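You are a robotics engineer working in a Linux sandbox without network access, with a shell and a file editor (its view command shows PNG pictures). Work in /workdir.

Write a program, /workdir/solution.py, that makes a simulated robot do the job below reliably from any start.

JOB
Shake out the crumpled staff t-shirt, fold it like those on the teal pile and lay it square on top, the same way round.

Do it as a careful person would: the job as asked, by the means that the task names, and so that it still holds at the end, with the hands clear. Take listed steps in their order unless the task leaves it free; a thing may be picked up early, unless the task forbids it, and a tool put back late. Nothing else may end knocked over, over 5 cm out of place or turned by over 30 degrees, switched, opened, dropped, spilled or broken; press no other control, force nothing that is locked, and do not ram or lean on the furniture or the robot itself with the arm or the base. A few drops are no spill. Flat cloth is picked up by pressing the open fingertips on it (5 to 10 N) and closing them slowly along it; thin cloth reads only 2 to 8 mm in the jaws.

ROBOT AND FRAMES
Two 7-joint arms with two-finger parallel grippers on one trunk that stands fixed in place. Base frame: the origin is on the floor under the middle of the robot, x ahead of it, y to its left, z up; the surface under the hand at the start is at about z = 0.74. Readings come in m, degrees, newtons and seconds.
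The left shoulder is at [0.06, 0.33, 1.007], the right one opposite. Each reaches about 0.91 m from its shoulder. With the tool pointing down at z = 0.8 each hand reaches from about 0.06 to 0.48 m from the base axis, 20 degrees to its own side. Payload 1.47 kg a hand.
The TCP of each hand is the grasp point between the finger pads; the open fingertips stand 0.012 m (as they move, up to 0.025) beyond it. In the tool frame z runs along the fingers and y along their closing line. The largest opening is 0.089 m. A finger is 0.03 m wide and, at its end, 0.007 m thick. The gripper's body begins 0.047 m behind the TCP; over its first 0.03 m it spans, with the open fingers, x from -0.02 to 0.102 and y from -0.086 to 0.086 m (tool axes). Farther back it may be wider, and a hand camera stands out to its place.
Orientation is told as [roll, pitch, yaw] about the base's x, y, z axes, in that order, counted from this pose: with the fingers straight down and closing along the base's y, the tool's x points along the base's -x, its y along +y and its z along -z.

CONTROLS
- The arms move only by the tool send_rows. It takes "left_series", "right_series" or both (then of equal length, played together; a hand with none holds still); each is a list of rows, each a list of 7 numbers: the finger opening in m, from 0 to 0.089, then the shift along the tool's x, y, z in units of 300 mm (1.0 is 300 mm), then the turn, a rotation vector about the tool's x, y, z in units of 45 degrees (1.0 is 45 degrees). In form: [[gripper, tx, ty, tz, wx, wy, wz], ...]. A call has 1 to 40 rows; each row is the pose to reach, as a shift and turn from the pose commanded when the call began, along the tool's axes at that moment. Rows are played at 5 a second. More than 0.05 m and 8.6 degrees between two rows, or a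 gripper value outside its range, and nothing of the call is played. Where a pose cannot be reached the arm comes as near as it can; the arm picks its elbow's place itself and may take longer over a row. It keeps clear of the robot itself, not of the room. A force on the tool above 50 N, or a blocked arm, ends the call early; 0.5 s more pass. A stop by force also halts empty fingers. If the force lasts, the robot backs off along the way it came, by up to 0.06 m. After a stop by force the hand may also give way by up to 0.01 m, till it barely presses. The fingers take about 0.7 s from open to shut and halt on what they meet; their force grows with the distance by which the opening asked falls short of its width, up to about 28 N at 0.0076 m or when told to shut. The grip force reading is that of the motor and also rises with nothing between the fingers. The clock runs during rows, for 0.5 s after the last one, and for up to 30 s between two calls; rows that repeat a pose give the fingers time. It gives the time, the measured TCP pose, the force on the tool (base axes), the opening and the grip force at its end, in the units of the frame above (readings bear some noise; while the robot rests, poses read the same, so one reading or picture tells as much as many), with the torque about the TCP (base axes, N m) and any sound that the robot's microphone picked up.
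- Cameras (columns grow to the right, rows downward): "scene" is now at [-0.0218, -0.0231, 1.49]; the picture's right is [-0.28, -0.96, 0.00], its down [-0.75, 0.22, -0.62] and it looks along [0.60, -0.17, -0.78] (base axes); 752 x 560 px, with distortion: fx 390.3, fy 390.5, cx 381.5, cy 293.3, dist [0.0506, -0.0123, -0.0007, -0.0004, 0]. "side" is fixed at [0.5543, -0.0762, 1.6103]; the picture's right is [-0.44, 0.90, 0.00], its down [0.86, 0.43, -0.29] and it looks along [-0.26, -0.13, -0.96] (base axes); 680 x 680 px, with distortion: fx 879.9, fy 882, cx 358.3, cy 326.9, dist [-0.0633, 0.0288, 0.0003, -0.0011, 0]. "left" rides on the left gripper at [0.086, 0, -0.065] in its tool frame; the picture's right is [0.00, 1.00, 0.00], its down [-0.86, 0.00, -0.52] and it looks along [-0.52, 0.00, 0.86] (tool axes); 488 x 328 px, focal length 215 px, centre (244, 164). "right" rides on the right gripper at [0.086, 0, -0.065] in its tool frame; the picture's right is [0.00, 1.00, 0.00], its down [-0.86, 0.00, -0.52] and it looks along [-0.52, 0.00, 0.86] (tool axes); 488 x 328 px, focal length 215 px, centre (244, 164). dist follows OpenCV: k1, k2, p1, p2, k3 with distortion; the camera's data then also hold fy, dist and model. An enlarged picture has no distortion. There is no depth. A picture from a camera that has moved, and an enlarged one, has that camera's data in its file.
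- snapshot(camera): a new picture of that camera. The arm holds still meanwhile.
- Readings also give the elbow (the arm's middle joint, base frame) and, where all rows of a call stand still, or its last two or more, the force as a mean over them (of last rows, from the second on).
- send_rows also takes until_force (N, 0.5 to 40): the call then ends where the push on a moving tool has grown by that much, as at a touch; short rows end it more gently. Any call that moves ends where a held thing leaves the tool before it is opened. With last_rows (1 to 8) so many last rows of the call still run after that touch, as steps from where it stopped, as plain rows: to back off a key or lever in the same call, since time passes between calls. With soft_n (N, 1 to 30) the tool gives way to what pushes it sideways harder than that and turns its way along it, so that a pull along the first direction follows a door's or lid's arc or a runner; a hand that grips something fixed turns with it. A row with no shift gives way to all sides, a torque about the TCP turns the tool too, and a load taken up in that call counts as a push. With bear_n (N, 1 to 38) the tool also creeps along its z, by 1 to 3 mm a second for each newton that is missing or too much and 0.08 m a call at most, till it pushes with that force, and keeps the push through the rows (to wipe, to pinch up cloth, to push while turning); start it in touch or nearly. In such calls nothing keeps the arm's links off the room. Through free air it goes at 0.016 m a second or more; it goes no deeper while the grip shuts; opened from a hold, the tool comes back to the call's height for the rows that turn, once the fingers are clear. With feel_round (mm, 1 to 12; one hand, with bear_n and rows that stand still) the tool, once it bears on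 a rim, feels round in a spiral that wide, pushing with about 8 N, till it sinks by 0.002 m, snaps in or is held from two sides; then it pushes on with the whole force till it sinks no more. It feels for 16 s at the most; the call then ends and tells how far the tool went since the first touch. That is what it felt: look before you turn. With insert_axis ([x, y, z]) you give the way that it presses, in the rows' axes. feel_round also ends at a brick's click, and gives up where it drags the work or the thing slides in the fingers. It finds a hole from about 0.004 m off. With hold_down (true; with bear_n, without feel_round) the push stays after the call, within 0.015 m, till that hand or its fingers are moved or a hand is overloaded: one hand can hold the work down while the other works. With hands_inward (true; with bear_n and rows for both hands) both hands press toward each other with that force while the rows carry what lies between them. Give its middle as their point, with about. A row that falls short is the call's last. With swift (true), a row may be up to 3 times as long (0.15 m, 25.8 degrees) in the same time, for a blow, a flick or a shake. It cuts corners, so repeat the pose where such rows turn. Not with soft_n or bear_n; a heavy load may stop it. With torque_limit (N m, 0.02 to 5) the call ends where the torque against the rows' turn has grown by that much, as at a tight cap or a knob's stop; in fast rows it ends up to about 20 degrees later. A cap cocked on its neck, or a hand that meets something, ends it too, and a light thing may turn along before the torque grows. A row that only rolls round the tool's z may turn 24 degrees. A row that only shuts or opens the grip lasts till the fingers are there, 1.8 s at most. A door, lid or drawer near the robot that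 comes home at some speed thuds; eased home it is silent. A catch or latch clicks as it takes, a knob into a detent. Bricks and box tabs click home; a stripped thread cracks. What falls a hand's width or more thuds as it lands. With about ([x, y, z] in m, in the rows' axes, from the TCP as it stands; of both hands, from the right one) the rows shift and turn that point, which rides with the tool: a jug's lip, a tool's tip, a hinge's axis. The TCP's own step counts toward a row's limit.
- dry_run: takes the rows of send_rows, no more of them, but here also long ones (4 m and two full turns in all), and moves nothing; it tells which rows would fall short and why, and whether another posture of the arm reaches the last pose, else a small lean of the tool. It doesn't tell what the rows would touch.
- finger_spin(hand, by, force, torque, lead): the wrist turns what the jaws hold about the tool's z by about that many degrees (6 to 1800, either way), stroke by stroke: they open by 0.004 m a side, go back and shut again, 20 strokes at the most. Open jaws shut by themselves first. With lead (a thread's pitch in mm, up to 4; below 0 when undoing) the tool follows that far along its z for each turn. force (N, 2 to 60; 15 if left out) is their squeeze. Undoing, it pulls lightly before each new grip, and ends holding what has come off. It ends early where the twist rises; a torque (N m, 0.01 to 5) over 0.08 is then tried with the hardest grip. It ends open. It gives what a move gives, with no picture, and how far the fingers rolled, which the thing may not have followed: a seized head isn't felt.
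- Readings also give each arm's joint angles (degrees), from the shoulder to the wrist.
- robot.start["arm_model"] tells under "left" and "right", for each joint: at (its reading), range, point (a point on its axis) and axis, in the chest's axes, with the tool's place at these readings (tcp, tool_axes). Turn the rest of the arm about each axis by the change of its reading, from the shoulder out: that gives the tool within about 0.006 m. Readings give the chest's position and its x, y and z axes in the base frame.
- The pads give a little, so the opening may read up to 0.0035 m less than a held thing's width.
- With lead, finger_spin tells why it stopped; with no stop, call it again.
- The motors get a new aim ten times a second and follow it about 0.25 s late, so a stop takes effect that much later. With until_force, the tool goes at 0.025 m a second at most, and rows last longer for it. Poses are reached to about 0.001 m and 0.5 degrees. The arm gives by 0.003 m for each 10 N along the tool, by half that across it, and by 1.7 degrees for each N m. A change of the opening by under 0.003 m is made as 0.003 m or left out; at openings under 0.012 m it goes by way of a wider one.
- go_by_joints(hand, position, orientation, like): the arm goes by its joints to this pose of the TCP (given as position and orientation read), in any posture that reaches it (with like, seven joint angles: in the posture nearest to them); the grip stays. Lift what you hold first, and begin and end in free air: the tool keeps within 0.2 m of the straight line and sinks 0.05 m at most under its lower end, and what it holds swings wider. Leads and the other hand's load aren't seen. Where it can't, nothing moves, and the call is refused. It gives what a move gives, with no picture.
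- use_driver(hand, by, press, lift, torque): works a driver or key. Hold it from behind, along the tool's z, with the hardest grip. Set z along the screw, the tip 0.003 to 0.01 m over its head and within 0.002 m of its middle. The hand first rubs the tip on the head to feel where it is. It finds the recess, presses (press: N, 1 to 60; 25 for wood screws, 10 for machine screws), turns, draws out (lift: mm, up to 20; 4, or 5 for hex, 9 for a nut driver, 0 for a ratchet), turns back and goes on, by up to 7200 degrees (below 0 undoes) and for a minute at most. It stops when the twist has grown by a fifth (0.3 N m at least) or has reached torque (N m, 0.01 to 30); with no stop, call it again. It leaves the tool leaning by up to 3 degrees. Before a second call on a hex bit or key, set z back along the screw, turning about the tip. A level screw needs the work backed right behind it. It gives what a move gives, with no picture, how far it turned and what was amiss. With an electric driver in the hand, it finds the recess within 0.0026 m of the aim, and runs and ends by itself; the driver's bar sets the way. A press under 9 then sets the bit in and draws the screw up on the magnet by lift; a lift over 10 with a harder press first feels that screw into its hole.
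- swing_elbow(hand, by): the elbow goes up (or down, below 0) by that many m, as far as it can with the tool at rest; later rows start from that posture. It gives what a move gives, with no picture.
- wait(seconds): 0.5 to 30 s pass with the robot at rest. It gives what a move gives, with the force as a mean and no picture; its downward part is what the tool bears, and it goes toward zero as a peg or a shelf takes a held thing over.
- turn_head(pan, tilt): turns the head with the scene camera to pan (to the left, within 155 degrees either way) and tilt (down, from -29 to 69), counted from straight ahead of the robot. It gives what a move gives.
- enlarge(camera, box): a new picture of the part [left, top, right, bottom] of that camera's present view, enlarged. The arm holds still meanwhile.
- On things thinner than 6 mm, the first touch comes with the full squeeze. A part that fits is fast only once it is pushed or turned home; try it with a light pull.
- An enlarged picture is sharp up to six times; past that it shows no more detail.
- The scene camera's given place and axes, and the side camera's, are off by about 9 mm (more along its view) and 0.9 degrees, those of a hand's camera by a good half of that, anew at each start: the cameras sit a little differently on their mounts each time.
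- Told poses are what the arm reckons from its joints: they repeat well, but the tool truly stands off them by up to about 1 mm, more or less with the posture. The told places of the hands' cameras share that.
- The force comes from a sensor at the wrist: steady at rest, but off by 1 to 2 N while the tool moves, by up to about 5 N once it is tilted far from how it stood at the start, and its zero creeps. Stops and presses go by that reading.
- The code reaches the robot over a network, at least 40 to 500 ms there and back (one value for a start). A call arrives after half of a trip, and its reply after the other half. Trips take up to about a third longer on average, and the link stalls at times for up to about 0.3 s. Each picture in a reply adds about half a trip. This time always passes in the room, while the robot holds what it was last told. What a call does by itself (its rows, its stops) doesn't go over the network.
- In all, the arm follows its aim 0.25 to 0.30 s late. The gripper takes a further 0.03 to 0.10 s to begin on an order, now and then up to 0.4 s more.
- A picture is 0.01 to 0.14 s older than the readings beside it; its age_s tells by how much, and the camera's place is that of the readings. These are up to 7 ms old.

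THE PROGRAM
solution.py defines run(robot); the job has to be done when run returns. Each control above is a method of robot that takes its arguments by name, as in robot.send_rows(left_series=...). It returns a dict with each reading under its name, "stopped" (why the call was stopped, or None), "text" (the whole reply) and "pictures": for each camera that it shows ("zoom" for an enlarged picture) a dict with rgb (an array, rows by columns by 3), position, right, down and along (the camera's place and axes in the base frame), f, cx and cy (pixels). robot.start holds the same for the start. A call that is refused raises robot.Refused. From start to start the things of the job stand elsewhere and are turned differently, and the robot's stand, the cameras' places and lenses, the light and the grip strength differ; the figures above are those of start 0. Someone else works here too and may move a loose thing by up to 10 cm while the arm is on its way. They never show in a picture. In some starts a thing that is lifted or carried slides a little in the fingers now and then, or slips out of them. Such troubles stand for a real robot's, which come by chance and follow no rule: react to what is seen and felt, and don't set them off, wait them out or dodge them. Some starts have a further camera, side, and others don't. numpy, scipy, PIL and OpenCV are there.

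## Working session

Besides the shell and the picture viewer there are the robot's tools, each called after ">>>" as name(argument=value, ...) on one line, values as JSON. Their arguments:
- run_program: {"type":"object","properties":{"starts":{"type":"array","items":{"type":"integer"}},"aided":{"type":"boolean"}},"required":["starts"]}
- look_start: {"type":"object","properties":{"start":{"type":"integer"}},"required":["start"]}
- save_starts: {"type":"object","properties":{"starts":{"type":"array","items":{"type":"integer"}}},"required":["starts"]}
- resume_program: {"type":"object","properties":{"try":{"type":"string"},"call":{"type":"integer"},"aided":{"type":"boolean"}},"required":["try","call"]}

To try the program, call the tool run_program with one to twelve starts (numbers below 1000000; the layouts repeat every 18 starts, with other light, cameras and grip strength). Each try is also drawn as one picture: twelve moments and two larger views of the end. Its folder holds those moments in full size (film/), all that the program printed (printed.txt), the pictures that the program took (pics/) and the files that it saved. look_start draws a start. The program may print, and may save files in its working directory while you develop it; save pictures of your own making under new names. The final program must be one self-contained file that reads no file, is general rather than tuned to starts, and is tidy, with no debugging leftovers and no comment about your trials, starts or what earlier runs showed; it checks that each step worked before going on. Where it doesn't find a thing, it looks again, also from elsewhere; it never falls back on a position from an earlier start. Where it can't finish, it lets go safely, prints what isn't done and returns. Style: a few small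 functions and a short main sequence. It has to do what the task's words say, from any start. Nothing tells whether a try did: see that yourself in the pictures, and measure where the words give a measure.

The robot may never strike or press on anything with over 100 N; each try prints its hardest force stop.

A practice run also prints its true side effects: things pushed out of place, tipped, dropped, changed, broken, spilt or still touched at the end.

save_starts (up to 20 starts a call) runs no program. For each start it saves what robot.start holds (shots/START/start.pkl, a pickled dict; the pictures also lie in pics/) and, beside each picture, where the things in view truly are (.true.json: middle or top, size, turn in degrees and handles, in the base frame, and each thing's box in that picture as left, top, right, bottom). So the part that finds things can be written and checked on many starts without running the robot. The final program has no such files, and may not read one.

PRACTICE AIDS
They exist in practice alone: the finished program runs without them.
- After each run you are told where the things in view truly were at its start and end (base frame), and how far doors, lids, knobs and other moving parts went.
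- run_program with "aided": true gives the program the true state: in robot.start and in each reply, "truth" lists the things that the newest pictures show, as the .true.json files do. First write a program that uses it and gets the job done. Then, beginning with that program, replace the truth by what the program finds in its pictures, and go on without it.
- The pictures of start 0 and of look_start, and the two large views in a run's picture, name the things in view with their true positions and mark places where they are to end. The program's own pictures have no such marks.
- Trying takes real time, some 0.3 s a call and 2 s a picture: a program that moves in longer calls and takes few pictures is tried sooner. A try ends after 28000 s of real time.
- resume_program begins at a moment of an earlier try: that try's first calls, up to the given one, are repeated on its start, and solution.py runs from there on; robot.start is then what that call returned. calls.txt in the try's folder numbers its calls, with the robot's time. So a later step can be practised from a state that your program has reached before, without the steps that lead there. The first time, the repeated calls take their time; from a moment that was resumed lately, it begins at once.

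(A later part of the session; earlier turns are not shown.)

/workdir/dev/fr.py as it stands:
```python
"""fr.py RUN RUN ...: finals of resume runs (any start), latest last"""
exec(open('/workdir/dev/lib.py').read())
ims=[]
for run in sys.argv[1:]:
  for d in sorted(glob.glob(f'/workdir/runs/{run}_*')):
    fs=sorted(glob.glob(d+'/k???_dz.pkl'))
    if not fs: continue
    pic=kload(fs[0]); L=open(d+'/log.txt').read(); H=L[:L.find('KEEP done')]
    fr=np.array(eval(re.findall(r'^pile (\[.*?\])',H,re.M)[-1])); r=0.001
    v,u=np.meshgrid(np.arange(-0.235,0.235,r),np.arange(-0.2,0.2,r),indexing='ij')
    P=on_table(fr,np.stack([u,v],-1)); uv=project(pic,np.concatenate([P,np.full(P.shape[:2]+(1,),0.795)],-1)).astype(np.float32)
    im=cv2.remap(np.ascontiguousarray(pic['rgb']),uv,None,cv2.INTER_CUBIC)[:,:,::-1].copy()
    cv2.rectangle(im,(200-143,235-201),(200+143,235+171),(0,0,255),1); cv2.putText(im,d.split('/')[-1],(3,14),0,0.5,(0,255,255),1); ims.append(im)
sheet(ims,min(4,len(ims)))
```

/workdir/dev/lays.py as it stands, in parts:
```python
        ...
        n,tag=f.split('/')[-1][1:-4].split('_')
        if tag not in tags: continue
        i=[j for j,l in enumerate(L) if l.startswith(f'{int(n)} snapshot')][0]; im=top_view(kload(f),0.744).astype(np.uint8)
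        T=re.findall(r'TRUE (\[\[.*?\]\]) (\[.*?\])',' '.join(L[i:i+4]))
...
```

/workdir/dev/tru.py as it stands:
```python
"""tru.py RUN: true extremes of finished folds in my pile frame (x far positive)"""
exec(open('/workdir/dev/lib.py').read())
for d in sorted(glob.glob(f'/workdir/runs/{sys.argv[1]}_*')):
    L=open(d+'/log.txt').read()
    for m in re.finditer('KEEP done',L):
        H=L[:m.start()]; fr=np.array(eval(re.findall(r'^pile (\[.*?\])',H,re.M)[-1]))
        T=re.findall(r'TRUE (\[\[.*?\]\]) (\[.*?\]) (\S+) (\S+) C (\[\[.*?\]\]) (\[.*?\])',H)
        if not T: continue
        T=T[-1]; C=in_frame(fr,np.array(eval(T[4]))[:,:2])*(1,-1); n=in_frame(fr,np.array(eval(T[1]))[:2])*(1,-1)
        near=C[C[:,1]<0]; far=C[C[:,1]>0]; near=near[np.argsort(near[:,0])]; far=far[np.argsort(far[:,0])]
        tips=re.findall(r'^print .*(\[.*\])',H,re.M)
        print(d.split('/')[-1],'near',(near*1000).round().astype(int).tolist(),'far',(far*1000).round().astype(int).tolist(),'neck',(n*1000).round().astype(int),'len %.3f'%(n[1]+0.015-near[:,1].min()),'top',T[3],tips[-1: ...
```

>>> run_program(starts=[162,163,164,165,167,168,170,172,174,175,166,179], aided=true)

```text
start 162: the program ran to its end; ended at 751 s after 240 calls; force stops 1, the hardest at 50 N; side effects: staff shirt is still touched; picture: runs/022_start162/film.png
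truly, at the start (base frame, m): teal staff t-shirt middle [0.521, -0.181, 0.782], its own corners (two of the hem, then the upper outer ends) [[0.524, -0.118, 0.742], [0.443, -0.135, 0.741], [0.524, -0.253, 0.741], [0.488, -0.032, 0.741]], the middle of its top edge [0.547, -0.191, 0.747], 13% lying open; folded teal t-shirt middle [0.475, -0.574, 0.769], turned -89.0 degrees; folded teal t-shirt middle [0.481, -0.582, 0.749], turned -91.0 degrees
truly, at the end (base frame, m): teal staff t-shirt middle [0.462, 0.089, 0.772], its own corners (two of the hem, then the upper outer ends) [[0.485, -0.147, 0.741], [0.387, -0.011, 0.746], [0.41, 0.411, 0.896], [0.472, -0.198, 0.764]], the middle of its top edge [0.353, 0.135, 0.742], 27% lying open; folded teal t-shirt middle [0.471, -0.578, 0.769], turned -90.0 degrees; folded teal t-shirt middle [0.478, -0.578, 0.749], turned -91.0 degrees
EXC TimeUp()

start 163: the program ran to its end; ended at 546 s after 202 calls; force stops 15, the hardest at 50 N; side effects: none; picture: runs/022_start163/film.png
truly, at the start (base frame, m): teal staff t-shirt middle [0.449, 0.064, 0.782], its own corners (two of the hem, then the upper outer ends) [[0.41, 0.113, 0.742], [0.36, 0.048, 0.741], [0.498, 0.011, 0.741], [0.326, 0.156, 0.741]], the middle of its top edge [0.475, 0.074, 0.748], 13% lying open; folded teal t-shirt middle [0.425, -0.424, 0.769], turned -89.0 degrees; folded teal t-shirt middle [0.431, -0.432, 0.749], turned -91.0 degrees
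truly, at the end (base frame, m): teal staff t-shirt middle [0.713, 0.242, 0.749], its own corners (two of the hem, then the upper outer ends) [[0.491, 0.204, 0.746], [0.609, 0.414, 0.762], [0.613, 0.488, 0.745], [0.801, -0.135, 0.744]], the middle of its top edge [0.607, 0.128, 0.746], 48% lying open; folded teal t-shirt middle [0.429, -0.427, 0.769], turned -89.0 degrees; folded teal t-shirt middle [0.436, -0.424, 0.749], turned -90.0 degrees

start 164: the program ran to its end; ended at 740 s after 250 calls; force stops 0; side effects: staff shirt is still touched; picture: runs/022_start164/film.png
truly, at the start (base frame, m): teal staff t-shirt middle [0.503, -0.037, 0.782], its own corners (two of the hem, then the upper outer ends) [[0.492, 0.025, 0.742], [0.417, -0.007, 0.741], [0.52, -0.107, 0.741], [0.44, 0.103, 0.741]], the middle of its top edge [0.53, -0.041, 0.748], 13% lying open; folded teal t-shirt middle [0.475, -0.524, 0.769], turned -89.0 degrees
truly, at the end (base frame, m): teal staff t-shirt middle [0.479, 0.134, 0.776], its own corners (two of the hem, then the upper outer ends) [[0.515, -0.001, 0.779], [0.493, -0.212, 0.746], [0.519, -0.037, 0.741], [0.413, 0.464, 0.896]], the middle of its top edge [0.453, 0.239, 0.742], 29% lying open; folded teal t-shirt middle [0.47, -0.527, 0.769], turned -89.0 degrees; folded teal t-shirt middle [0.478, -0.526, 0.749], turned -91.0 degrees
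EXC TimeUp()

start 165: the program ran to its end; ended at 553 s after 196 calls; force stops 0; side effects: none; picture: runs/022_start165/film.png
truly, at the start (base frame, m): teal staff t-shirt middle [0.511, -0.049, 0.782], its own corners (two of the hem, then the upper outer ends) [[0.499, 0.013, 0.742], [0.424, -0.022, 0.741], [0.53, -0.118, 0.741], [0.445, 0.09, 0.741]], the middle of its top edge [0.539, -0.052, 0.748], 13% lying open
truly, at the end (base frame, m): teal staff t-shirt middle [0.446, -0.482, 0.793], its own corners (two of the hem, then the upper outer ends) [[0.578, -0.476, 0.781], [0.558, -0.528, 0.789], [0.476, -0.443, 0.8], [0.538, -0.534, 0.78]], the middle of its top edge [0.616, -0.481, 0.781], 27% lying open; folded teal t-shirt middle [0.467, -0.478, 0.769], turned -91.0 degrees; folded teal t-shirt middle [0.474, -0.479, 0.749], turned -91.0 degrees

start 167: the program ran to its end; ended at 728 s after 224 calls; force stops 0; side effects: staff shirt is still touched; picture: runs/022_start167/film.png
truly, at the start (base frame, m): teal staff t-shirt middle [0.495, 0.028, 0.782], its own corners (two of the hem, then the upper outer ends) [[0.47, 0.086, 0.742], [0.404, 0.037, 0.741], [0.528, -0.036, 0.741], [0.401, 0.15, 0.741]], the middle of its top edge [0.522, 0.031, 0.748], 13% lying open; folded teal t-shirt middle [0.425, -0.424, 0.769], turned -89.0 degrees; folded teal t-shirt middle [0.431, -0.432, 0.749], turned -91.0 degrees
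truly, at the end (base frame, m): teal staff t-shirt middle [0.462, 0.225, 0.776], its own corners (two of the hem, then the upper outer ends) [[0.363, 0.088, 0.749], [0.438, -0.139, 0.742], [0.515, 0.044, 0.741], [0.412, 0.561, 0.898]], the middle of its top edge [0.446, 0.291, 0.742], 30% lying open; folded teal t-shirt middle [0.428, -0.43, 0.769], turned -88.0 degrees; folded teal t-shirt middle [0.437, -0.428, 0.749], turned -90.0 degrees
EXC TimeUp()

start 168: the program ran to its end; ended at 760 s after 261 calls; force stops 0; side effects: none; picture: runs/022_start168/film.png
truly, at the start (base frame, m): teal staff t-shirt middle [0.416, 0.263, 0.782], its own corners (two of the hem, then the upper outer ends) [[0.39, 0.321, 0.742], [0.325, 0.269, 0.741], [0.451, 0.2, 0.741], [0.319, 0.382, 0.741]], the middle of its top edge [0.444, 0.267, 0.748], 13% lying open; folded teal t-shirt middle [0.425, -0.224, 0.769], turned -89.0 degrees; folded teal t-shirt middle [0.431, -0.232, 0.749], turned -91.0 degrees
truly, at the end (base frame, m): teal staff t-shirt middle [0.721, 0.189, 0.752], its own corners (two of the hem, then the upper outer ends) [[0.652, 0.434, 0.742], [0.691, 0.454, 0.742], [0.574, 0.104, 0.743], [0.636, 0.091, 0.741]], the middle of its top edge [0.642, 0.016, 0.741], 40% lying open
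EXC TimeUp()

start 170: the program ran to its end; ended at 638 s after 223 calls; force stops 0; side effects: none; picture: runs/022_start170/film.png
truly, at the start (base frame, m): teal staff t-shirt middle [0.634, -0.169, 0.782], its own corners (two of the hem, then the upper outer ends) [[0.621, -0.107, 0.742], [0.547, -0.143, 0.741], [0.655, -0.238, 0.741], [0.565, -0.032, 0.741]], the middle of its top edge [0.662, -0.172, 0.748], 13% lying open; folded teal t-shirt middle [0.575, -0.574, 0.769], turned -89.0 degrees; folded teal t-shirt middle [0.581, -0.582, 0.749], turned -91.0 degrees
truly, at the end (base frame, m): teal staff t-shirt middle [0.54, -0.581, 0.791], its own corners (two of the hem, then the upper outer ends) [[0.674, -0.579, 0.781], [0.678, -0.646, 0.781], [0.578, -0.566, 0.791], [0.61, -0.647, 0.784]], the middle of its top edge [0.727, -0.582, 0.781], 29% lying open

start 172: the program ran to its end; ended at 743 s after 258 calls; force stops 3, the hardest at 50 N; side effects: staff shirt is still touched; picture: runs/022_start172/film.png
truly, at the start (base frame, m): teal staff t-shirt middle [0.464, 0.168, 0.782], its own corners (two of the hem, then the upper outer ends) [[0.467, 0.231, 0.742], [0.386, 0.214, 0.741], [0.467, 0.096, 0.741], [0.432, 0.317, 0.741]], the middle of its top edge [0.49, 0.158, 0.748], 13% lying open; folded teal t-shirt middle [0.425, -0.324, 0.769], turned -89.0 degrees; folded teal t-shirt middle [0.431, -0.332, 0.749], turned -91.0 degrees
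truly, at the end (base frame, m): teal staff t-shirt middle [0.415, 0.313, 0.773], its own corners (two of the hem, then the upper outer ends) [[0.398, -0.022, 0.751], [0.426, 0.299, 0.749], [0.413, 0.666, 0.899], [0.337, 0.036, 0.762]], the middle of its top edge [0.341, 0.393, 0.742], 33% lying open
EXC TimeUp()

start 174: the program ran to its end; ended at 380 s after 160 calls; force stops 0; side effects: none; picture: runs/022_start174/film.png
truly, at the start (base frame, m): teal staff t-shirt middle [0.654, -0.165, 0.782], its own corners (two of the hem, then the upper outer ends) [[0.649, -0.102, 0.742], [0.57, -0.128, 0.741], [0.664, -0.236, 0.741], [0.604, -0.02, 0.741]], the middle of its top edge [0.68, -0.171, 0.748], 13% lying open; folded teal t-shirt middle [0.625, -0.624, 0.769], turned -89.0 degrees; folded teal t-shirt middle [0.631, -0.632, 0.749], turned -91.0 degrees
truly, at the end (base frame, m): teal staff t-shirt middle [0.591, -0.646, 0.79], its own corners (two of the hem, then the upper outer ends) [[0.716, -0.624, 0.784], [0.709, -0.687, 0.782], [0.628, -0.637, 0.797], [0.674, -0.712, 0.783]], the middle of its top edge [0.78, -0.644, 0.781], 30% lying open
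EXC Setback('the robot refused enlarge: 761 is not a number from 0 to 752')

start 175: the program ran to its end; ended at 735 s after 236 calls; force stops 0; side effects: none; picture: runs/022_start175/film.png
truly, at the start (base frame, m): teal staff t-shirt middle [0.557, -0.032, 0.782], its own corners (two of the hem, then the upper outer ends) [[0.527, 0.024, 0.742], [0.466, -0.033, 0.741], [0.597, -0.092, 0.741], [0.451, 0.079, 0.741]], the middle of its top edge [0.584, -0.026, 0.748], 13% lying open; folded teal t-shirt middle [0.525, -0.474, 0.769], turned -89.0 degrees
truly, at the end (base frame, m): teal staff t-shirt middle [0.676, 0.129, 0.748], its own corners (two of the hem, then the upper outer ends) [[0.584, 0.008, 0.742], [0.794, -0.267, 0.742], [0.409, -0.013, 0.741], [0.8, 0.458, 0.741]], the middle of its top edge [0.545, 0.334, 0.742], 57% lying open
EXC TimeUp()

start 166: the program ran to its end; ended at 750 s after 239 calls; force stops 0; side effects: none; picture: runs/022_start166/film.png
truly, at the start (base frame, m): teal staff t-shirt middle [0.467, 0.002, 0.782], its own corners (two of the hem, then the upper outer ends) [[0.433, 0.055, 0.742], [0.376, -0.005, 0.741], [0.511, -0.056, 0.741], [0.354, 0.105, 0.741]], the middle of its top edge [0.494, 0.009, 0.748], 13% lying open; folded teal t-shirt middle [0.425, -0.424, 0.769], turned -89.0 degrees; folded teal t-shirt middle [0.431, -0.432, 0.749], turned -91.0 degrees
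truly, at the end (base frame, m): teal staff t-shirt middle [0.661, 0.15, 0.747], its own corners (two of the hem, then the upper outer ends) [[0.332, 0.361, 0.742], [0.352, -0.108, 0.745], [0.804, -0.178, 0.749], [0.785, 0.47, 0.761]], the middle of its top edge [0.695, 0.171, 0.746], 71% lying open; folded teal t-shirt middle [0.426, -0.431, 0.769], turned -89.0 degrees; folded teal t-shirt middle [0.434, -0.429, 0.749], turned -91.0 degrees
EXC TimeUp()

start 179: the program ran to its end; ended at 744 s after 263 calls; force stops 0; side effects: none; picture: runs/022_start179/film.png
truly, at the start (base frame, m): teal staff t-shirt middle [0.632, -0.175, 0.782], its own corners (two of the hem, then the upper outer ends) [[0.635, -0.112, 0.742], [0.554, -0.129, 0.741], [0.635, -0.247, 0.741], [0.6, -0.025, 0.741]], the middle of its top edge [0.658, -0.185, 0.748], 13% lying open; folded teal t-shirt middle [0.575, -0.574, 0.769], turned -89.0 degrees; folded teal t-shirt middle [0.581, -0.582, 0.749], turned -91.0 degrees
truly, at the end (base frame, m): teal staff t-shirt middle [0.729, -0.061, 0.754], its own corners (two of the hem, then the upper outer ends) [[0.446, -0.055, 0.742], [0.768, -0.325, 0.755], [0.769, -0.366, 0.741], [0.812, 0.319, 0.756]], the middle of its top edge [0.68, -0.02, 0.752], 41% lying open
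EXC TimeUp()
```

```bash
cd /workdir; python3 dev/tru.py 022; grep "^flaw\|^grips" runs/022_*/log.txt | cut -c10-; python3 dev/fr.py 022
```

```text
022_start162 near [[-141, -177], [132, -175]] far [[-147, 144], [145, 143]] neck [ -7 166] len 0.358 top 0.814 ['[0.182, 0.189]']
022_start163 near [[-141, -168], [128, -176]] far [[-126, 149], [141, 158]] neck [ -7 165] len 0.356 top 0.823 ['[0.184, 0.19]']
022_start164 near [[-135, -174], [134, -174]] far [[-148, 166], [144, 156]] neck [ -1 178] len 0.367 top 0.818 ['[0.182, 0.187]']
022_start165 near [[-132, -185], [132, -178]] far [[-145, 164], [129, 166]] neck [ -5 181] len 0.381 top 0.813 ['[0.194, 0.192]']
022_start165 near [[-133, -155], [136, -178]] far [[-145, 128], [130, 162]] neck [ -6 160] len 0.353 top 0.831 ['[0.175, 0.18]']
022_start166 near [[-135, -178], [129, -181]] far [[-145, 155], [137, 160]] neck [ -9 174] len 0.370 top 0.816 ['[0.19, 0.19]']
022_start167 near [[-142, -183], [134, -175]] far [[-141, 163], [134, 172]] neck [-10 183] len 0.381 top 0.812 ['[0.186, 0.184]']
022_start168 near [[-137, -174], [128, -174]] far [[-140, 164], [125, 165]] neck [ -6 177] len 0.366 top 0.82 ['[0.192, 0.19]']
022_start170 near [[-134, -178], [136, -170]] far [[-143, 165], [133, 161]] neck [-13 177] len 0.371 top 0.817 ['[0.192, 0.194]']
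022_start170 near [[-126, -180], [133, -169]] far [[-134, 163], [141, 150]] neck [ -2 172] len 0.367 top 0.816 ['[0.196, 0.188]']
022_start172 near [[-136, -190], [129, -183]] far [[-134, 158], [140, 141]] neck [-14 164] len 0.369 top 0.817 ['[0.188, 0.184]']
022_start174 near [[-127, -167], [135, -173]] far [[-140, 172], [140, 165]] neck [ -4 181] len 0.369 top 0.82 ['[0.181, 0.186]']
022_start175 near [[-124, -183], [124, -172]] far [[-145, 158], [129, 150]] neck [ -3 173] len 0.371 top 0.828 ['[0.184, 0.193]']
022_start179 near [[-135, -187], [136, -176]] far [[-141, 164], [128, 167]] neck [-16 157] len 0.358 top 0.816 ['[0.188, 0.184]']
start162/log.txt:grips 7.3 8.0
start162/log.txt:flaw [-0.008, 0.003] 2.105 [-0.148, 0.144, -0.193, 0.177]
start163/log.txt:grips 6.8 6.8
start163/log.txt:flaw [-0.003, -0.008] -2.395 [-0.146, 0.14, -0.192, 0.173]
start164/log.txt:grips 6.1 5.2
start164/log.txt:flaw [-0.008, -0.01] 2.105 [-0.149, 0.141, -0.192, 0.181]
start165/log.txt:grips 4.3 7.2
start165/log.txt:flaw [-0.006, -0.014] 0.323 [-0.145, 0.143, -0.193, 0.188]
start165/log.txt:grips 6.0 7.7
start165/log.txt:flaw [-0.004, -0.02] -4.605 [-0.147, 0.142, -0.194, 0.178]
start166/log.txt:grips 8.0 8.0
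start166/log.txt:flaw [-0.001, -0.008] 4.21 [-0.149, 0.143, -0.194, 0.187]
start167/log.txt:grips 5.6 7.7
start167/log.txt:flaw [-0.004, -0.007] 8.159 [-0.149, 0.145, -0.191, 0.196]
start168/log.txt:grips 6.1 7.2
start168/log.txt:flaw [-0.006, -0.01] 1.157 [-0.148, 0.142, -0.189, 0.184]
start170/log.txt:grips 7.0 7.7
start170/log.txt:flaw [-0.008, -0.015] 6.322 [-0.147, 0.144, -0.199, 0.185]
start170/log.txt:grips 3.8 7.0
start170/log.txt:flaw [-0.005, -0.009] -0.395 [-0.145, 0.143, -0.196, 0.178]
start172/log.txt:grips 7.6 7.2
start172/log.txt:flaw [-0.008, -0.002] 0.157 [-0.144, 0.14, -0.194, 0.175]
start174/log.txt:grips 6.4 6.7
start174/log.txt:flaw [-0.004, -0.02] 3.105 [-0.149, 0.146, -0.198, 0.185]
start175/log.txt:grips 6.4 5.2
start175/log.txt:flaw [-0.003, -0.015] -3.343 [-0.149, 0.139, -0.196, 0.182]
start179/log.txt:grips 7.3 7.3
start179/log.txt:flaw [0.001, -0.018] 8.21 [-0.148, 0.15, -0.2, 0.178]
```

View /workdir/dev/m.png

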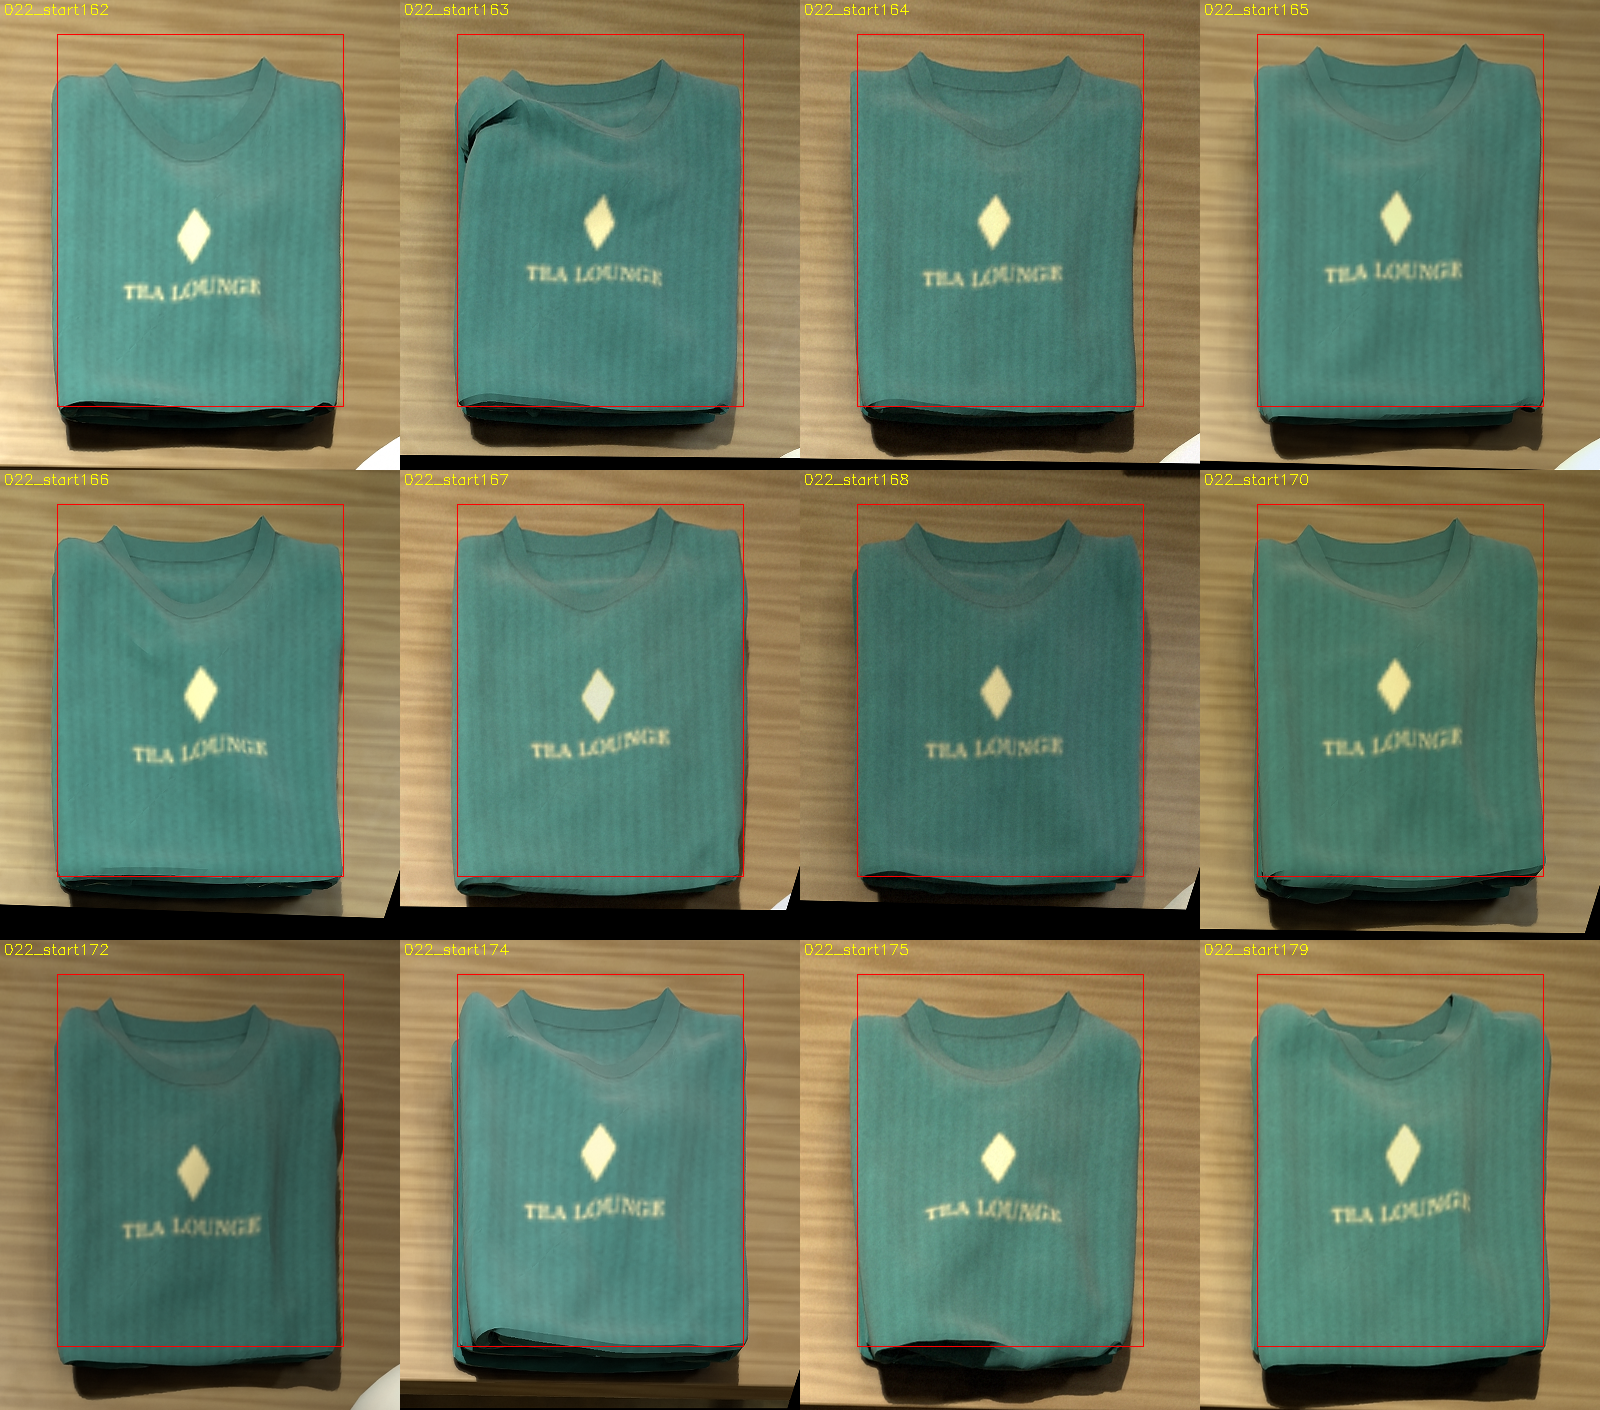

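```bash
cd /workdir
for d in runs/022_*; do echo == $d; grep "SETBACK\|GOOD\|^span\|^next\|^hem\|missed\|untwist\|returned\|^END\|^print\|nopile" $d/log.txt | sed 's/^hem \[.*\]/h/; s/SETBACK/\nSB/; s/^span/s/; s/^next/n/; s/^print.*/P/; s/stopped in row//' | cut -c1-70 | tr '\n' ';' | cut -c1-1100; echo; done
```

```text
== runs/022_start162
s 0.634;h 0.003 0.385;h 0.003 0.386;P;P;;SB the shirt does not lie square on the pile;missed  5 (left hand): the held thing left the tool; the commanded pos;missed  3 (left hand): the force on the tool passed its limit at 50 N ;returned [0.0, 0.003];s 0.565;h 0.012 0.11;n 0.012 0.437 left 326;s 0.683;h 0.018 0.11;n 0.024 0.588 right 0;s 0.604;h 0.011 0.11;n 0.022 0.732 right 0;s 0.712;h 0.017 0.11;n 0.026 0.577 right 0;s 0.73;h 0.016 0.11;n 0.022 0.542 right 495;

== runs/022_start163
s 0.68;h 0.003 0.406;h 0.003 0.406;P;P;;SB forced;returned [0.0, 0.006];s 0.554;h 0.017 0.222;n 0.005 0.458 right 336;missed  16 (left hand): the force on the tool passed its limit at 50 N;missed  16 (left hand): the force on the tool passed its limit at 50 N;missed  15 (left hand): the force on the tool passed its limit at 50 N;;SB the fingers get no hold on the shirt;missed  16 (left hand): the force on the tool passed its limit at 50 N;missed  16 (left hand): the force on the tool passed its limit at 50 N;missed  16 (left hand): the force on the tool passed its limit at 50 N;;SB the fingers get no hold on the shirt;missed  16 (left hand): the force on the tool passed its limit at 50 N;missed  16 (left hand): the force on the tool passed its limit at 50 N;missed  15 (left hand): the force on the tool passed its limit at 50 N;;SB the fingers get no hold on the shirt;missed  16 (left hand): the force on the tool passed its limit at 50 N;missed  16 (left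 hand): the force on the tool passed its limit at 50 N;missed  15 (left hand): the force on the tool passed its limit at 50 N;;SB the

== runs/022_start164
s 0.664;h 0.003 0.409;h 0.003 0.411;P;P;;SB forced;untwist refused left the robot refused go_by_joints: it found no way t;returned [0.0, 0.004];s 0.721;h 0.014 0.157;n 0.02 0.598 right 613;s 0.646;h 0.005 0.251;n 0.021 0.737 right 0;s 0.771;h 0.014 0.138;n 0.02 0.65 right 242;s 0.689;h 0.009 0.11;n 0.018 0.517 left 0;;SB the left hand holds no cloth;s 0.763;h 0.014 0.112;n 0.026 0.654 left 251;

== runs/022_start165
s 0.676;h 0.003 0.406;h 0.003 0.406;P;P;;SB forced;nopile [0.48, -0.211, 180.894] 0.356;returned [0.0, 0.004];s 0.686;h 0.013 0.127;n 0.022 0.591 right 0;s 0.595;h 0.004 0.407;h 0.004 0.407;P;P;GOOD None;returned [0.0, 0.004];END None;

== runs/022_start166
s 0.784;h 0.014 0.138;n 0.025 0.649 left 0;s 0.708;h 0.005 0.397;h 0.005 0.398;P;P;;SB forced;nopile [0.455, -0.195, 179.553] 0.354;returned [0.0, 0.004];s 0.581;h 0.016 0.11;n 0.017 0.419 right 203;s 0.761;h 0.016 0.132;n 0.02 0.645 left 350;;SB the left hand holds no cloth;s 0.781;h 0.014 0.11;n 0.025 0.653 left 228;s 0.749;h 0.014 0.136;n 0.026 0.667 left 0;s 0.664;

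== runs/022_start167
s 0.763;h 0.014 0.237;n 0.024 0.643 left 0;s 0.684;h 0.007 0.398;h 0.007 0.398;P;P;;SB the shirt does not lie square on the pile;nopile [0.451, -0.199, 180.893] 0.359;returned [0.0, 0.003];s 0.736;h 0.016 0.124;n 0.02 0.625 right 660;s 0.636;h 0.011 0.242;n 0.033 0.348 right 2;s 0.382;h 0.014 0.11;n 0.106 0.523 right 0;s 0.745;h 0.014 0.198;n 0.022 0.65 left 239;

== runs/022_start168
s 0.701;h 0.003 0.414;h 0.003 0.414;P;P;;SB forced;nopile [0.426, -0.196, 180.0] 0.351;returned [0.0, 0.004];s 0.717;h 0.017 0.11;n 0.016 0.46 left 0;s 0.804;;SB the right hand holds no cloth;s 0.551;h 0.015 0.11;n 0.02 0.596 right 0;s 0.685;h 0.011 0.11;n 0.022 0.644 left 0;;SB the left hand holds no cloth;s 0.645;h 0.014 0.11;n 0.03 0.648 left 0;s 0.673;h 0.012 0.11;n 0.026 0.615 left 8;s 0.717;

== runs/022_start170
s 0.681;h 0.005 0.368;h 0.005 0.368;P;P;;SB the shirt does not lie square on the pile;nopile [0.573, -0.243, 182.349] 0.35;returned [0.0, 0.005];s 0.635;h 0.009 0.11;n 0.034 0.758 right 0;s 0.762;h 0.014 0.119;n 0.023 0.659 right 0;s 0.68;h 0.003 0.386;h 0.003 0.386;P;P;GOOD None;returned [0.0, 0.005];END None;

== runs/022_start172
s 0.654;h 0.007 0.366;missed  3 (left hand): the force on the tool passed its limit at 50 N ;;SB the right hand fell short;missed  3 (left hand): the force on the tool passed its limit at 50 N ;missed  3 (left hand): the force on the tool passed its limit at 50 N ;s 0.671;h 0.008 0.394;h 0.008 0.394;P;P;;SB the shirt does not lie square on the pile;returned [0.0, 0.006];;SB the right hand holds no cloth;untwist refused right the robot refused go_by_joints: it found no way ;s 0.547;h 0.012 0.11;n 0.021 0.575 left 0;s 0.775;h 0.016 0.172;n 0.014 0.634 right 165;s 0.675;h 0.003 0.354;s 0.705;h 0.003 0.365;

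== runs/022_start174
s 0.663;h 0.004 0.418;h 0.004 0.418;P;P;;SB forced;nopile [0.59, -0.274, 180.895] 0.351;;SB the left hand holds no cloth;nopile [0.591, -0.274, 180.895] 0.352;;SB the left hand holds no cloth;nopile [0.59, -0.274, 180.895] 0.351;;SB the left hand holds no cloth;nopile [0.59, -0.274, 180.895] 0.352;;SB the left hand holds no cloth;nopile [0.591, -0.274, 180.895] 0.351;;SB the left hand holds no cloth;returned [0.0, -0.002];END the left hand holds no cloth;

== runs/022_start175
s 0.636;h 0.006 0.415;h 0.006 0.415;P;P;;SB forced;returned [0.0, 0.005];s 0.477;h 0.016 0.11;n 0.022 0.544 right 0;s 0.678;h 0.016 0.156;n 0.019 0.571 right 261;s 0.755;h 0.015 0.122;n 0.022 0.652 left 70;s 0.688;h 0.004 0.405;h 0.004 0.404;P;;SB the doubled shirt does not show its front;s 0.761;

== runs/022_start179
s 0.682;h 0.005 0.402;h 0.005 0.402;P;P;;SB the shirt does not lie square on the pile;;SB the left hand holds no cloth;returned [0.0, -0.0];s 0.612;h 0.014 0.11;n 0.023 0.453 right 0;s 0.733;h 0.015 0.156;n 0.024 0.596 right 0;s 0.577;h 0.005 0.404;h 0.005 0.402;P;;SB the doubled shirt does not lie flat and even;s 0.529;h 0.018 0.11;n 0.026 0.51 right 586;s 0.549;h 0.006 0.11;n 0.034 0.69 right 0;s 0.697;h 0.013 0.143;n 0.021 0.612 right 0;s 0.66;
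```

```bash
cd /workdir && for s in 162 163 172; do echo == $s; grep -B2 "send_rows.*\(50 N\|above\|blocked\|overload\)\|send_rows.*stopped in.*\(force [^o]\|force of\)" runs/022_start$s/log.txt | grep -v "TRUE\|OTHER" | cut -c1-260 | head -24; done; grep -h "stopped" runs/022_start163/log.txt | grep send_rows | cut -c1-250 | tail -22
```

```text
== 162
91 send_rows 263.5 r4 | l [0.611, -0.068, 0.874] F[0.2, 0.5, -0.4] o0.0508 | r [0.22, -0.6, 1.078] F[-0.2, 0.2, 0.0] o0.06  J [-119, -58, 128, -59, -31, 0]
92 go_by_joints 269.2 r5 | l [0.611, -0.068, 0.875] F[-0.2, 0.5, -0.3] o0.0508 | r [0.22, -0.6, 1.078] F[-0.2, -0.2, 0.0] o0.06  J [36, 47, 0, -59, -31, 0]
93 send_rows 271.1 r36 | l [0.618, -0.073, 0.779] F[-0.1, 0.6, 1.1] o0.0525 | r [0.221, -0.6, 1.078] F[0.1, 0.0, 0.1] o0.06 stopped in row 3 (left hand): the force on the tool passed its limit at 50 N (the readings J [36, 53, 0, -59, -31, 0]
== 163
pile [0.412, -0.426, 179.664] 0.292
KEEP take
133 send_rows 388.5 r5 | l [0.859, 0.462, 0.878] F[-0.4, 0.3, 0.5] o0.0508 | r [0.218, -0.599, 1.078] F[-0.1, 0.0, 0.3] o0.0504 stopped in row 16 (left hand): the force on the tool passed its limit at 50 N (the reading J [-19, 54, 17, -59, -31, 0]
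--
pile [0.412, -0.426, 179.664] 0.293
KEEP take
137 send_rows 398.6 r4 | l [0.859, 0.456, 0.87] F[-3.9, 0.1, 0.0] o0.0508 | r [0.218, -0.599, 1.078] F[-0.1, -0.1, -0.1] o0.0504 stopped in row 16 (left hand): the force on the tool passed its limit at 50 N (the reading J [-19, 54, 17, -59, -31, 0]
--
pile [0.413, -0.426, 179.664] 0.293
KEEP take
141 send_rows 408.8 r4 | l [0.857, 0.446, 0.868] F[-0.8, 0.1, -0.7] o0.0508 | r [0.218, -0.599, 1.078] F[0.2, 0.2, 0.0] o0.0504 stopped in row 15 (left hand): the force on the tool passed its limit at 50 N (the reading J [-18, 54, 16, -59, -31, 0]
--
pile [0.412, -0.426, 179.888] 0.293
KEEP take
147 send_rows 420.7 r4 | l [0.859, 0.461, 0.879] F[-0.2, 0.2, 0.5] o0.0508 | r [0.218, -0.599, 1.078] F[0.3, 0.3, 0.2] o0.0604 stopped in row 16 (left hand): the force on the tool passed its limit at 50 N (the reading J [-18, 53, 14, -59, -31, 0]
--
pile [0.413, -0.426, 179.664] 0.294
KEEP take
151 send_rows 430.9 r4 | l [0.859, 0.456, 0.871] F[-0.7, 0.3, -1.0] o0.0508 | r [0.218, -0.599, 1.078] F[0.2, 0.1, 0.3] o0.0604 stopped in row 16 (left hand): the force on the tool passed its limit at 50 N (the reading J [-17, 54, 14, -59, -31, 0]
--
pile [0.412, -0.426, 179.664] 0.293
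KEEP take
155 send_rows 441.2 r4 | l [0.857, 0.445, 0.865] F[-0.3, 0.4, 0.2] o0.0508 | r [0.218, -0.599, 1.078] F[0.0, 0.4, 0.2] o0.0604 stopped in row 16 (left hand): the force on the tool passed its limit at 50 N (the reading J [-16, 53, 13, -59, -31, 0]
--
== 172
36 send_rows 95.5 r5 | l [0.868, 0.561, 0.873] F[-0.2, 0.0, 0.5] o0.0504 | r [0.842, -0.126, 0.874] F[-0.1, 0.0, 0.1] o0.0383  J [-22, 59, 12, -1, 55, 27]
37 go_by_joints 97.8 r2 | l [0.868, 0.561, 0.873] F[-0.2, 0.0, 0.4] o0.0504 | r [0.842, -0.126, 0.874] F[0.0, -0.4, 0.4] o0.0383  J [-22, 59, 12, 14, 52, 0]
38 send_rows 98.9 r1 | l [0.867, 0.561, 0.844] F[-0.1, -0.1, -0.4] o0.0504 | r [0.851, -0.124, 0.876] F[0.3, -0.3, 10.3] o0.0383 stopped in row 3 (left hand): the force on the tool passed its limit at 50 N (the readings J [-22, 62, 12, 14, 53, 0]
--
KEEP take
45 send_rows 113.0 r3 | l [0.867, 0.56, 0.872] F[0.3, 0.0, 1.2] o0.0504 | r [0.221, -0.601, 1.079] F[-0.2, -0.4, -0.1] o0.0504  J [-22, 59, 11, -59, -31, 0]
46 send_rows 114.1 r1 | l [0.868, 0.56, 0.843] F[0.2, -0.2, 0.3] o0.0504 | r [0.222, -0.601, 1.079] F[0.0, -0.3, 0.3] o0.0504 stopped in row 3 (left hand): the force on the tool passed its limit at 50 N (the readings J [-21, 62, 11, -59, -31, 0]
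--
KEEP take
50 send_rows 124.0 r4 | l [0.861, 0.553, 0.87] F[0.1, -0.1, 0.2] o0.0504 | r [0.222, -0.601, 1.079] F[-0.1, -0.1, 0.4] o0.0504  J [-21, 58, 11, -59, -31, 0]
51 send_rows 125.1 r1 | l [0.864, 0.553, 0.842] F[-0.1, 0.0, 0.4] o0.0504 | r [0.222, -0.601, 1.079] F[-0.2, -0.3, 0.3] o0.0504 stopped in row 3 (left hand): the force on the tool passed its limit at 50 N (the readings J [-21, 62, 10, -59, -31, 0]
27 send_rows 74.0 r33 | l [0.421, 0.495, 1.339] F[-0.5, -2.5, -0.2] o0.0068 | r [0.421, -0.201, 1.34] F[0.0, 2.9, -0.2] o0.004 stopped in row 2 (right hand): the force on the tool changed by as much as was asked; the  J [-23, -15, 0, 27, -17, -5]
123 send_rows 360.1 r43 | l [0.421, 0.43, 1.339] F[-0.4, -3.0, -0.8] o0.0052 | r [0.42, -0.139, 1.341] F[0.2, 3.2, -0.4] o0.0048 stopped in row 3 (left hand): the force on the tool changed by as much as was asked; the c J [16, -18, -18, 43, -15, -10]
133 send_rows 388.5 r5 | l [0.859, 0.462, 0.878] F[-0.4, 0.3, 0.5] o0.0508 | r [0.218, -0.599, 1.078] F[-0.1, 0.0, 0.3] o0.0504 stopped in row 16 (left hand): the force on the tool passed its limit at 50 N (the reading J [-19, 54, 17, -59, -31, 0]
137 send_rows 398.6 r4 | l [0.859, 0.456, 0.87] F[-3.9, 0.1, 0.0] o0.0508 | r [0.218, -0.599, 1.078] F[-0.1, -0.1, -0.1] o0.0504 stopped in row 16 (left hand): the force on the tool passed its limit at 50 N (the reading J [-19, 54, 17, -59, -31, 0]
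141 send_rows 408.8 r4 | l [0.857, 0.446, 0.868] F[-0.8, 0.1, -0.7] o0.0508 | r [0.218, -0.599, 1.078] F[0.2, 0.2, 0.0] o0.0504 stopped in row 15 (left hand): the force on the tool passed its limit at 50 N (the reading J [-18, 54, 16, -59, -31, 0]
147 send_rows 420.7 r4 | l [0.859, 0.461, 0.879] F[-0.2, 0.2, 0.5] o0.0508 | r [0.218, -0.599, 1.078] F[0.3, 0.3, 0.2] o0.0604 stopped in row 16 (left hand): the force on the tool passed its limit at 50 N (the reading J [-18, 53, 14, -59, -31, 0]
151 send_rows 430.9 r4 | l [0.859, 0.456, 0.871] F[-0.7, 0.3, -1.0] o0.0508 | r [0.218, -0.599, 1.078] F[0.2, 0.1, 0.3] o0.0604 stopped in row 16 (left hand): the force on the tool passed its limit at 50 N (the reading J [-17, 54, 14, -59, -31, 0]
155 send_rows 441.2 r4 | l [0.857, 0.445, 0.865] F[-0.3, 0.4, 0.2] o0.0508 | r [0.218, -0.599, 1.078] F[0.0, 0.4, 0.2] o0.0604 stopped in row 16 (left hand): the force on the tool passed its limit at 50 N (the reading J [-16, 53, 13, -59, -31, 0]
161 send_rows 453.1 r3 | l [0.859, 0.466, 0.879] F[-0.6, 0.4, 0.4] o0.0508 | r [0.218, -0.599, 1.078] F[0.0, -0.3, 0.3] o0.0604 stopped in row 16 (left hand): the force on the tool passed its limit at 50 N (the reading J [-17, 53, 13, -58, -31, 0]
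165 send_rows 463.5 r4 | l [0.859, 0.461, 0.871] F[-0.9, 0.2, 0.4] o0.0508 | r [0.218, -0.599, 1.078] F[0.3, 0.1, 0.0] o0.0604 stopped in row 16 (left hand): the force on the tool passed its limit at 50 N (the reading J [-17, 53, 13, -58, -31, 0]
169 send_rows 473.5 r4 | l [0.857, 0.453, 0.87] F[-0.5, 0.6, 0.7] o0.0508 | r [0.218, -0.599, 1.078] F[-0.3, 0.4, 0.2] o0.0604 stopped in row 15 (left hand): the force on the tool passed its limit at 50 N (the reading J [-16, 53, 12, -58, -31, 0]
175 send_rows 485.5 r5 | l [0.859, 0.463, 0.879] F[-3.2, -0.3, 0.5] o0.0508 | r [0.218, -0.599, 1.078] F[-0.1, -0.4, 0.6] o0.0604 stopped in row 16 (left hand): the force on the tool passed its limit at 50 N (the reading J [-17, 53, 12, -58, -31, 0]
179 send_rows 495.8 r4 | l [0.861, 0.458, 0.875] F[-0.9, 0.2, 0.4] o0.0508 | r [0.219, -0.599, 1.078] F[0.0, 0.2, 0.1] o0.0604 stopped in row 16 (left hand): the force on the tool passed its limit at 50 N (the reading J [-17, 53, 13, -58, -31, 0]
183 send_rows 506.1 r4 | l [0.858, 0.453, 0.871] F[-0.1, 0.2, 0.1] o0.0508 | r [0.219, -0.599, 1.078] F[0.0, -0.4, 0.4] o0.0604 stopped in row 15 (left hand): the force on the tool passed its limit at 50 N (the reading J [-16, 53, 12, -58, -31, 0]
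189 send_rows 518.0 r4 | l [0.859, 0.461, 0.878] F[0.1, 0.2, 0.1] o0.0508 | r [0.219, -0.599, 1.078] F[0.4, 0.1, 0.7] o0.0604 stopped in row 16 (left hand): the force on the tool passed its limit at 50 N (the reading J [-16, 53, 11, -58, -31, 0]
193 send_rows 528.2 r4 | l [0.862, 0.455, 0.877] F[-0.9, -0.5, 0.8] o0.0508 | r [0.219, -0.599, 1.078] F[-0.1, -0.4, 0.0] o0.0604 stopped in row 16 (left hand): the force on the tool passed its limit at 50 N (the reading J [-16, 52, 11, -58, -31, 0]
197 send_rows 538.4 r4 | l [0.857, 0.449, 0.871] F[-0.1, 0.0, 1.2] o0.0508 | r [0.219, -0.599, 1.078] F[0.2, -0.2, 0.2] o0.0604 stopped in row 15 (left hand): the force on the tool passed its limit at 50 N (the reading J [-15, 53, 11, -58, -31, 0]
```

```bash
cd /workdir && python3 - <<'E'
s=open('dev/lays.py').read()
s=s.replace("        if tag not in tags: continue\n","        if tag not in tags or (len(sys.argv)>5 and int(n)<min([int(g.split('/')[-1][1:4]) for g in glob.glob(f'/workdir/runs/{run}_start{s}/k???_done.pkl')])): continue\n")
open('dev/lays.py','w').write(s)
E
python3 dev/lays.py 022 "[162,164,166,167,168]" take 0.42 r
```

```text
(no output)
```

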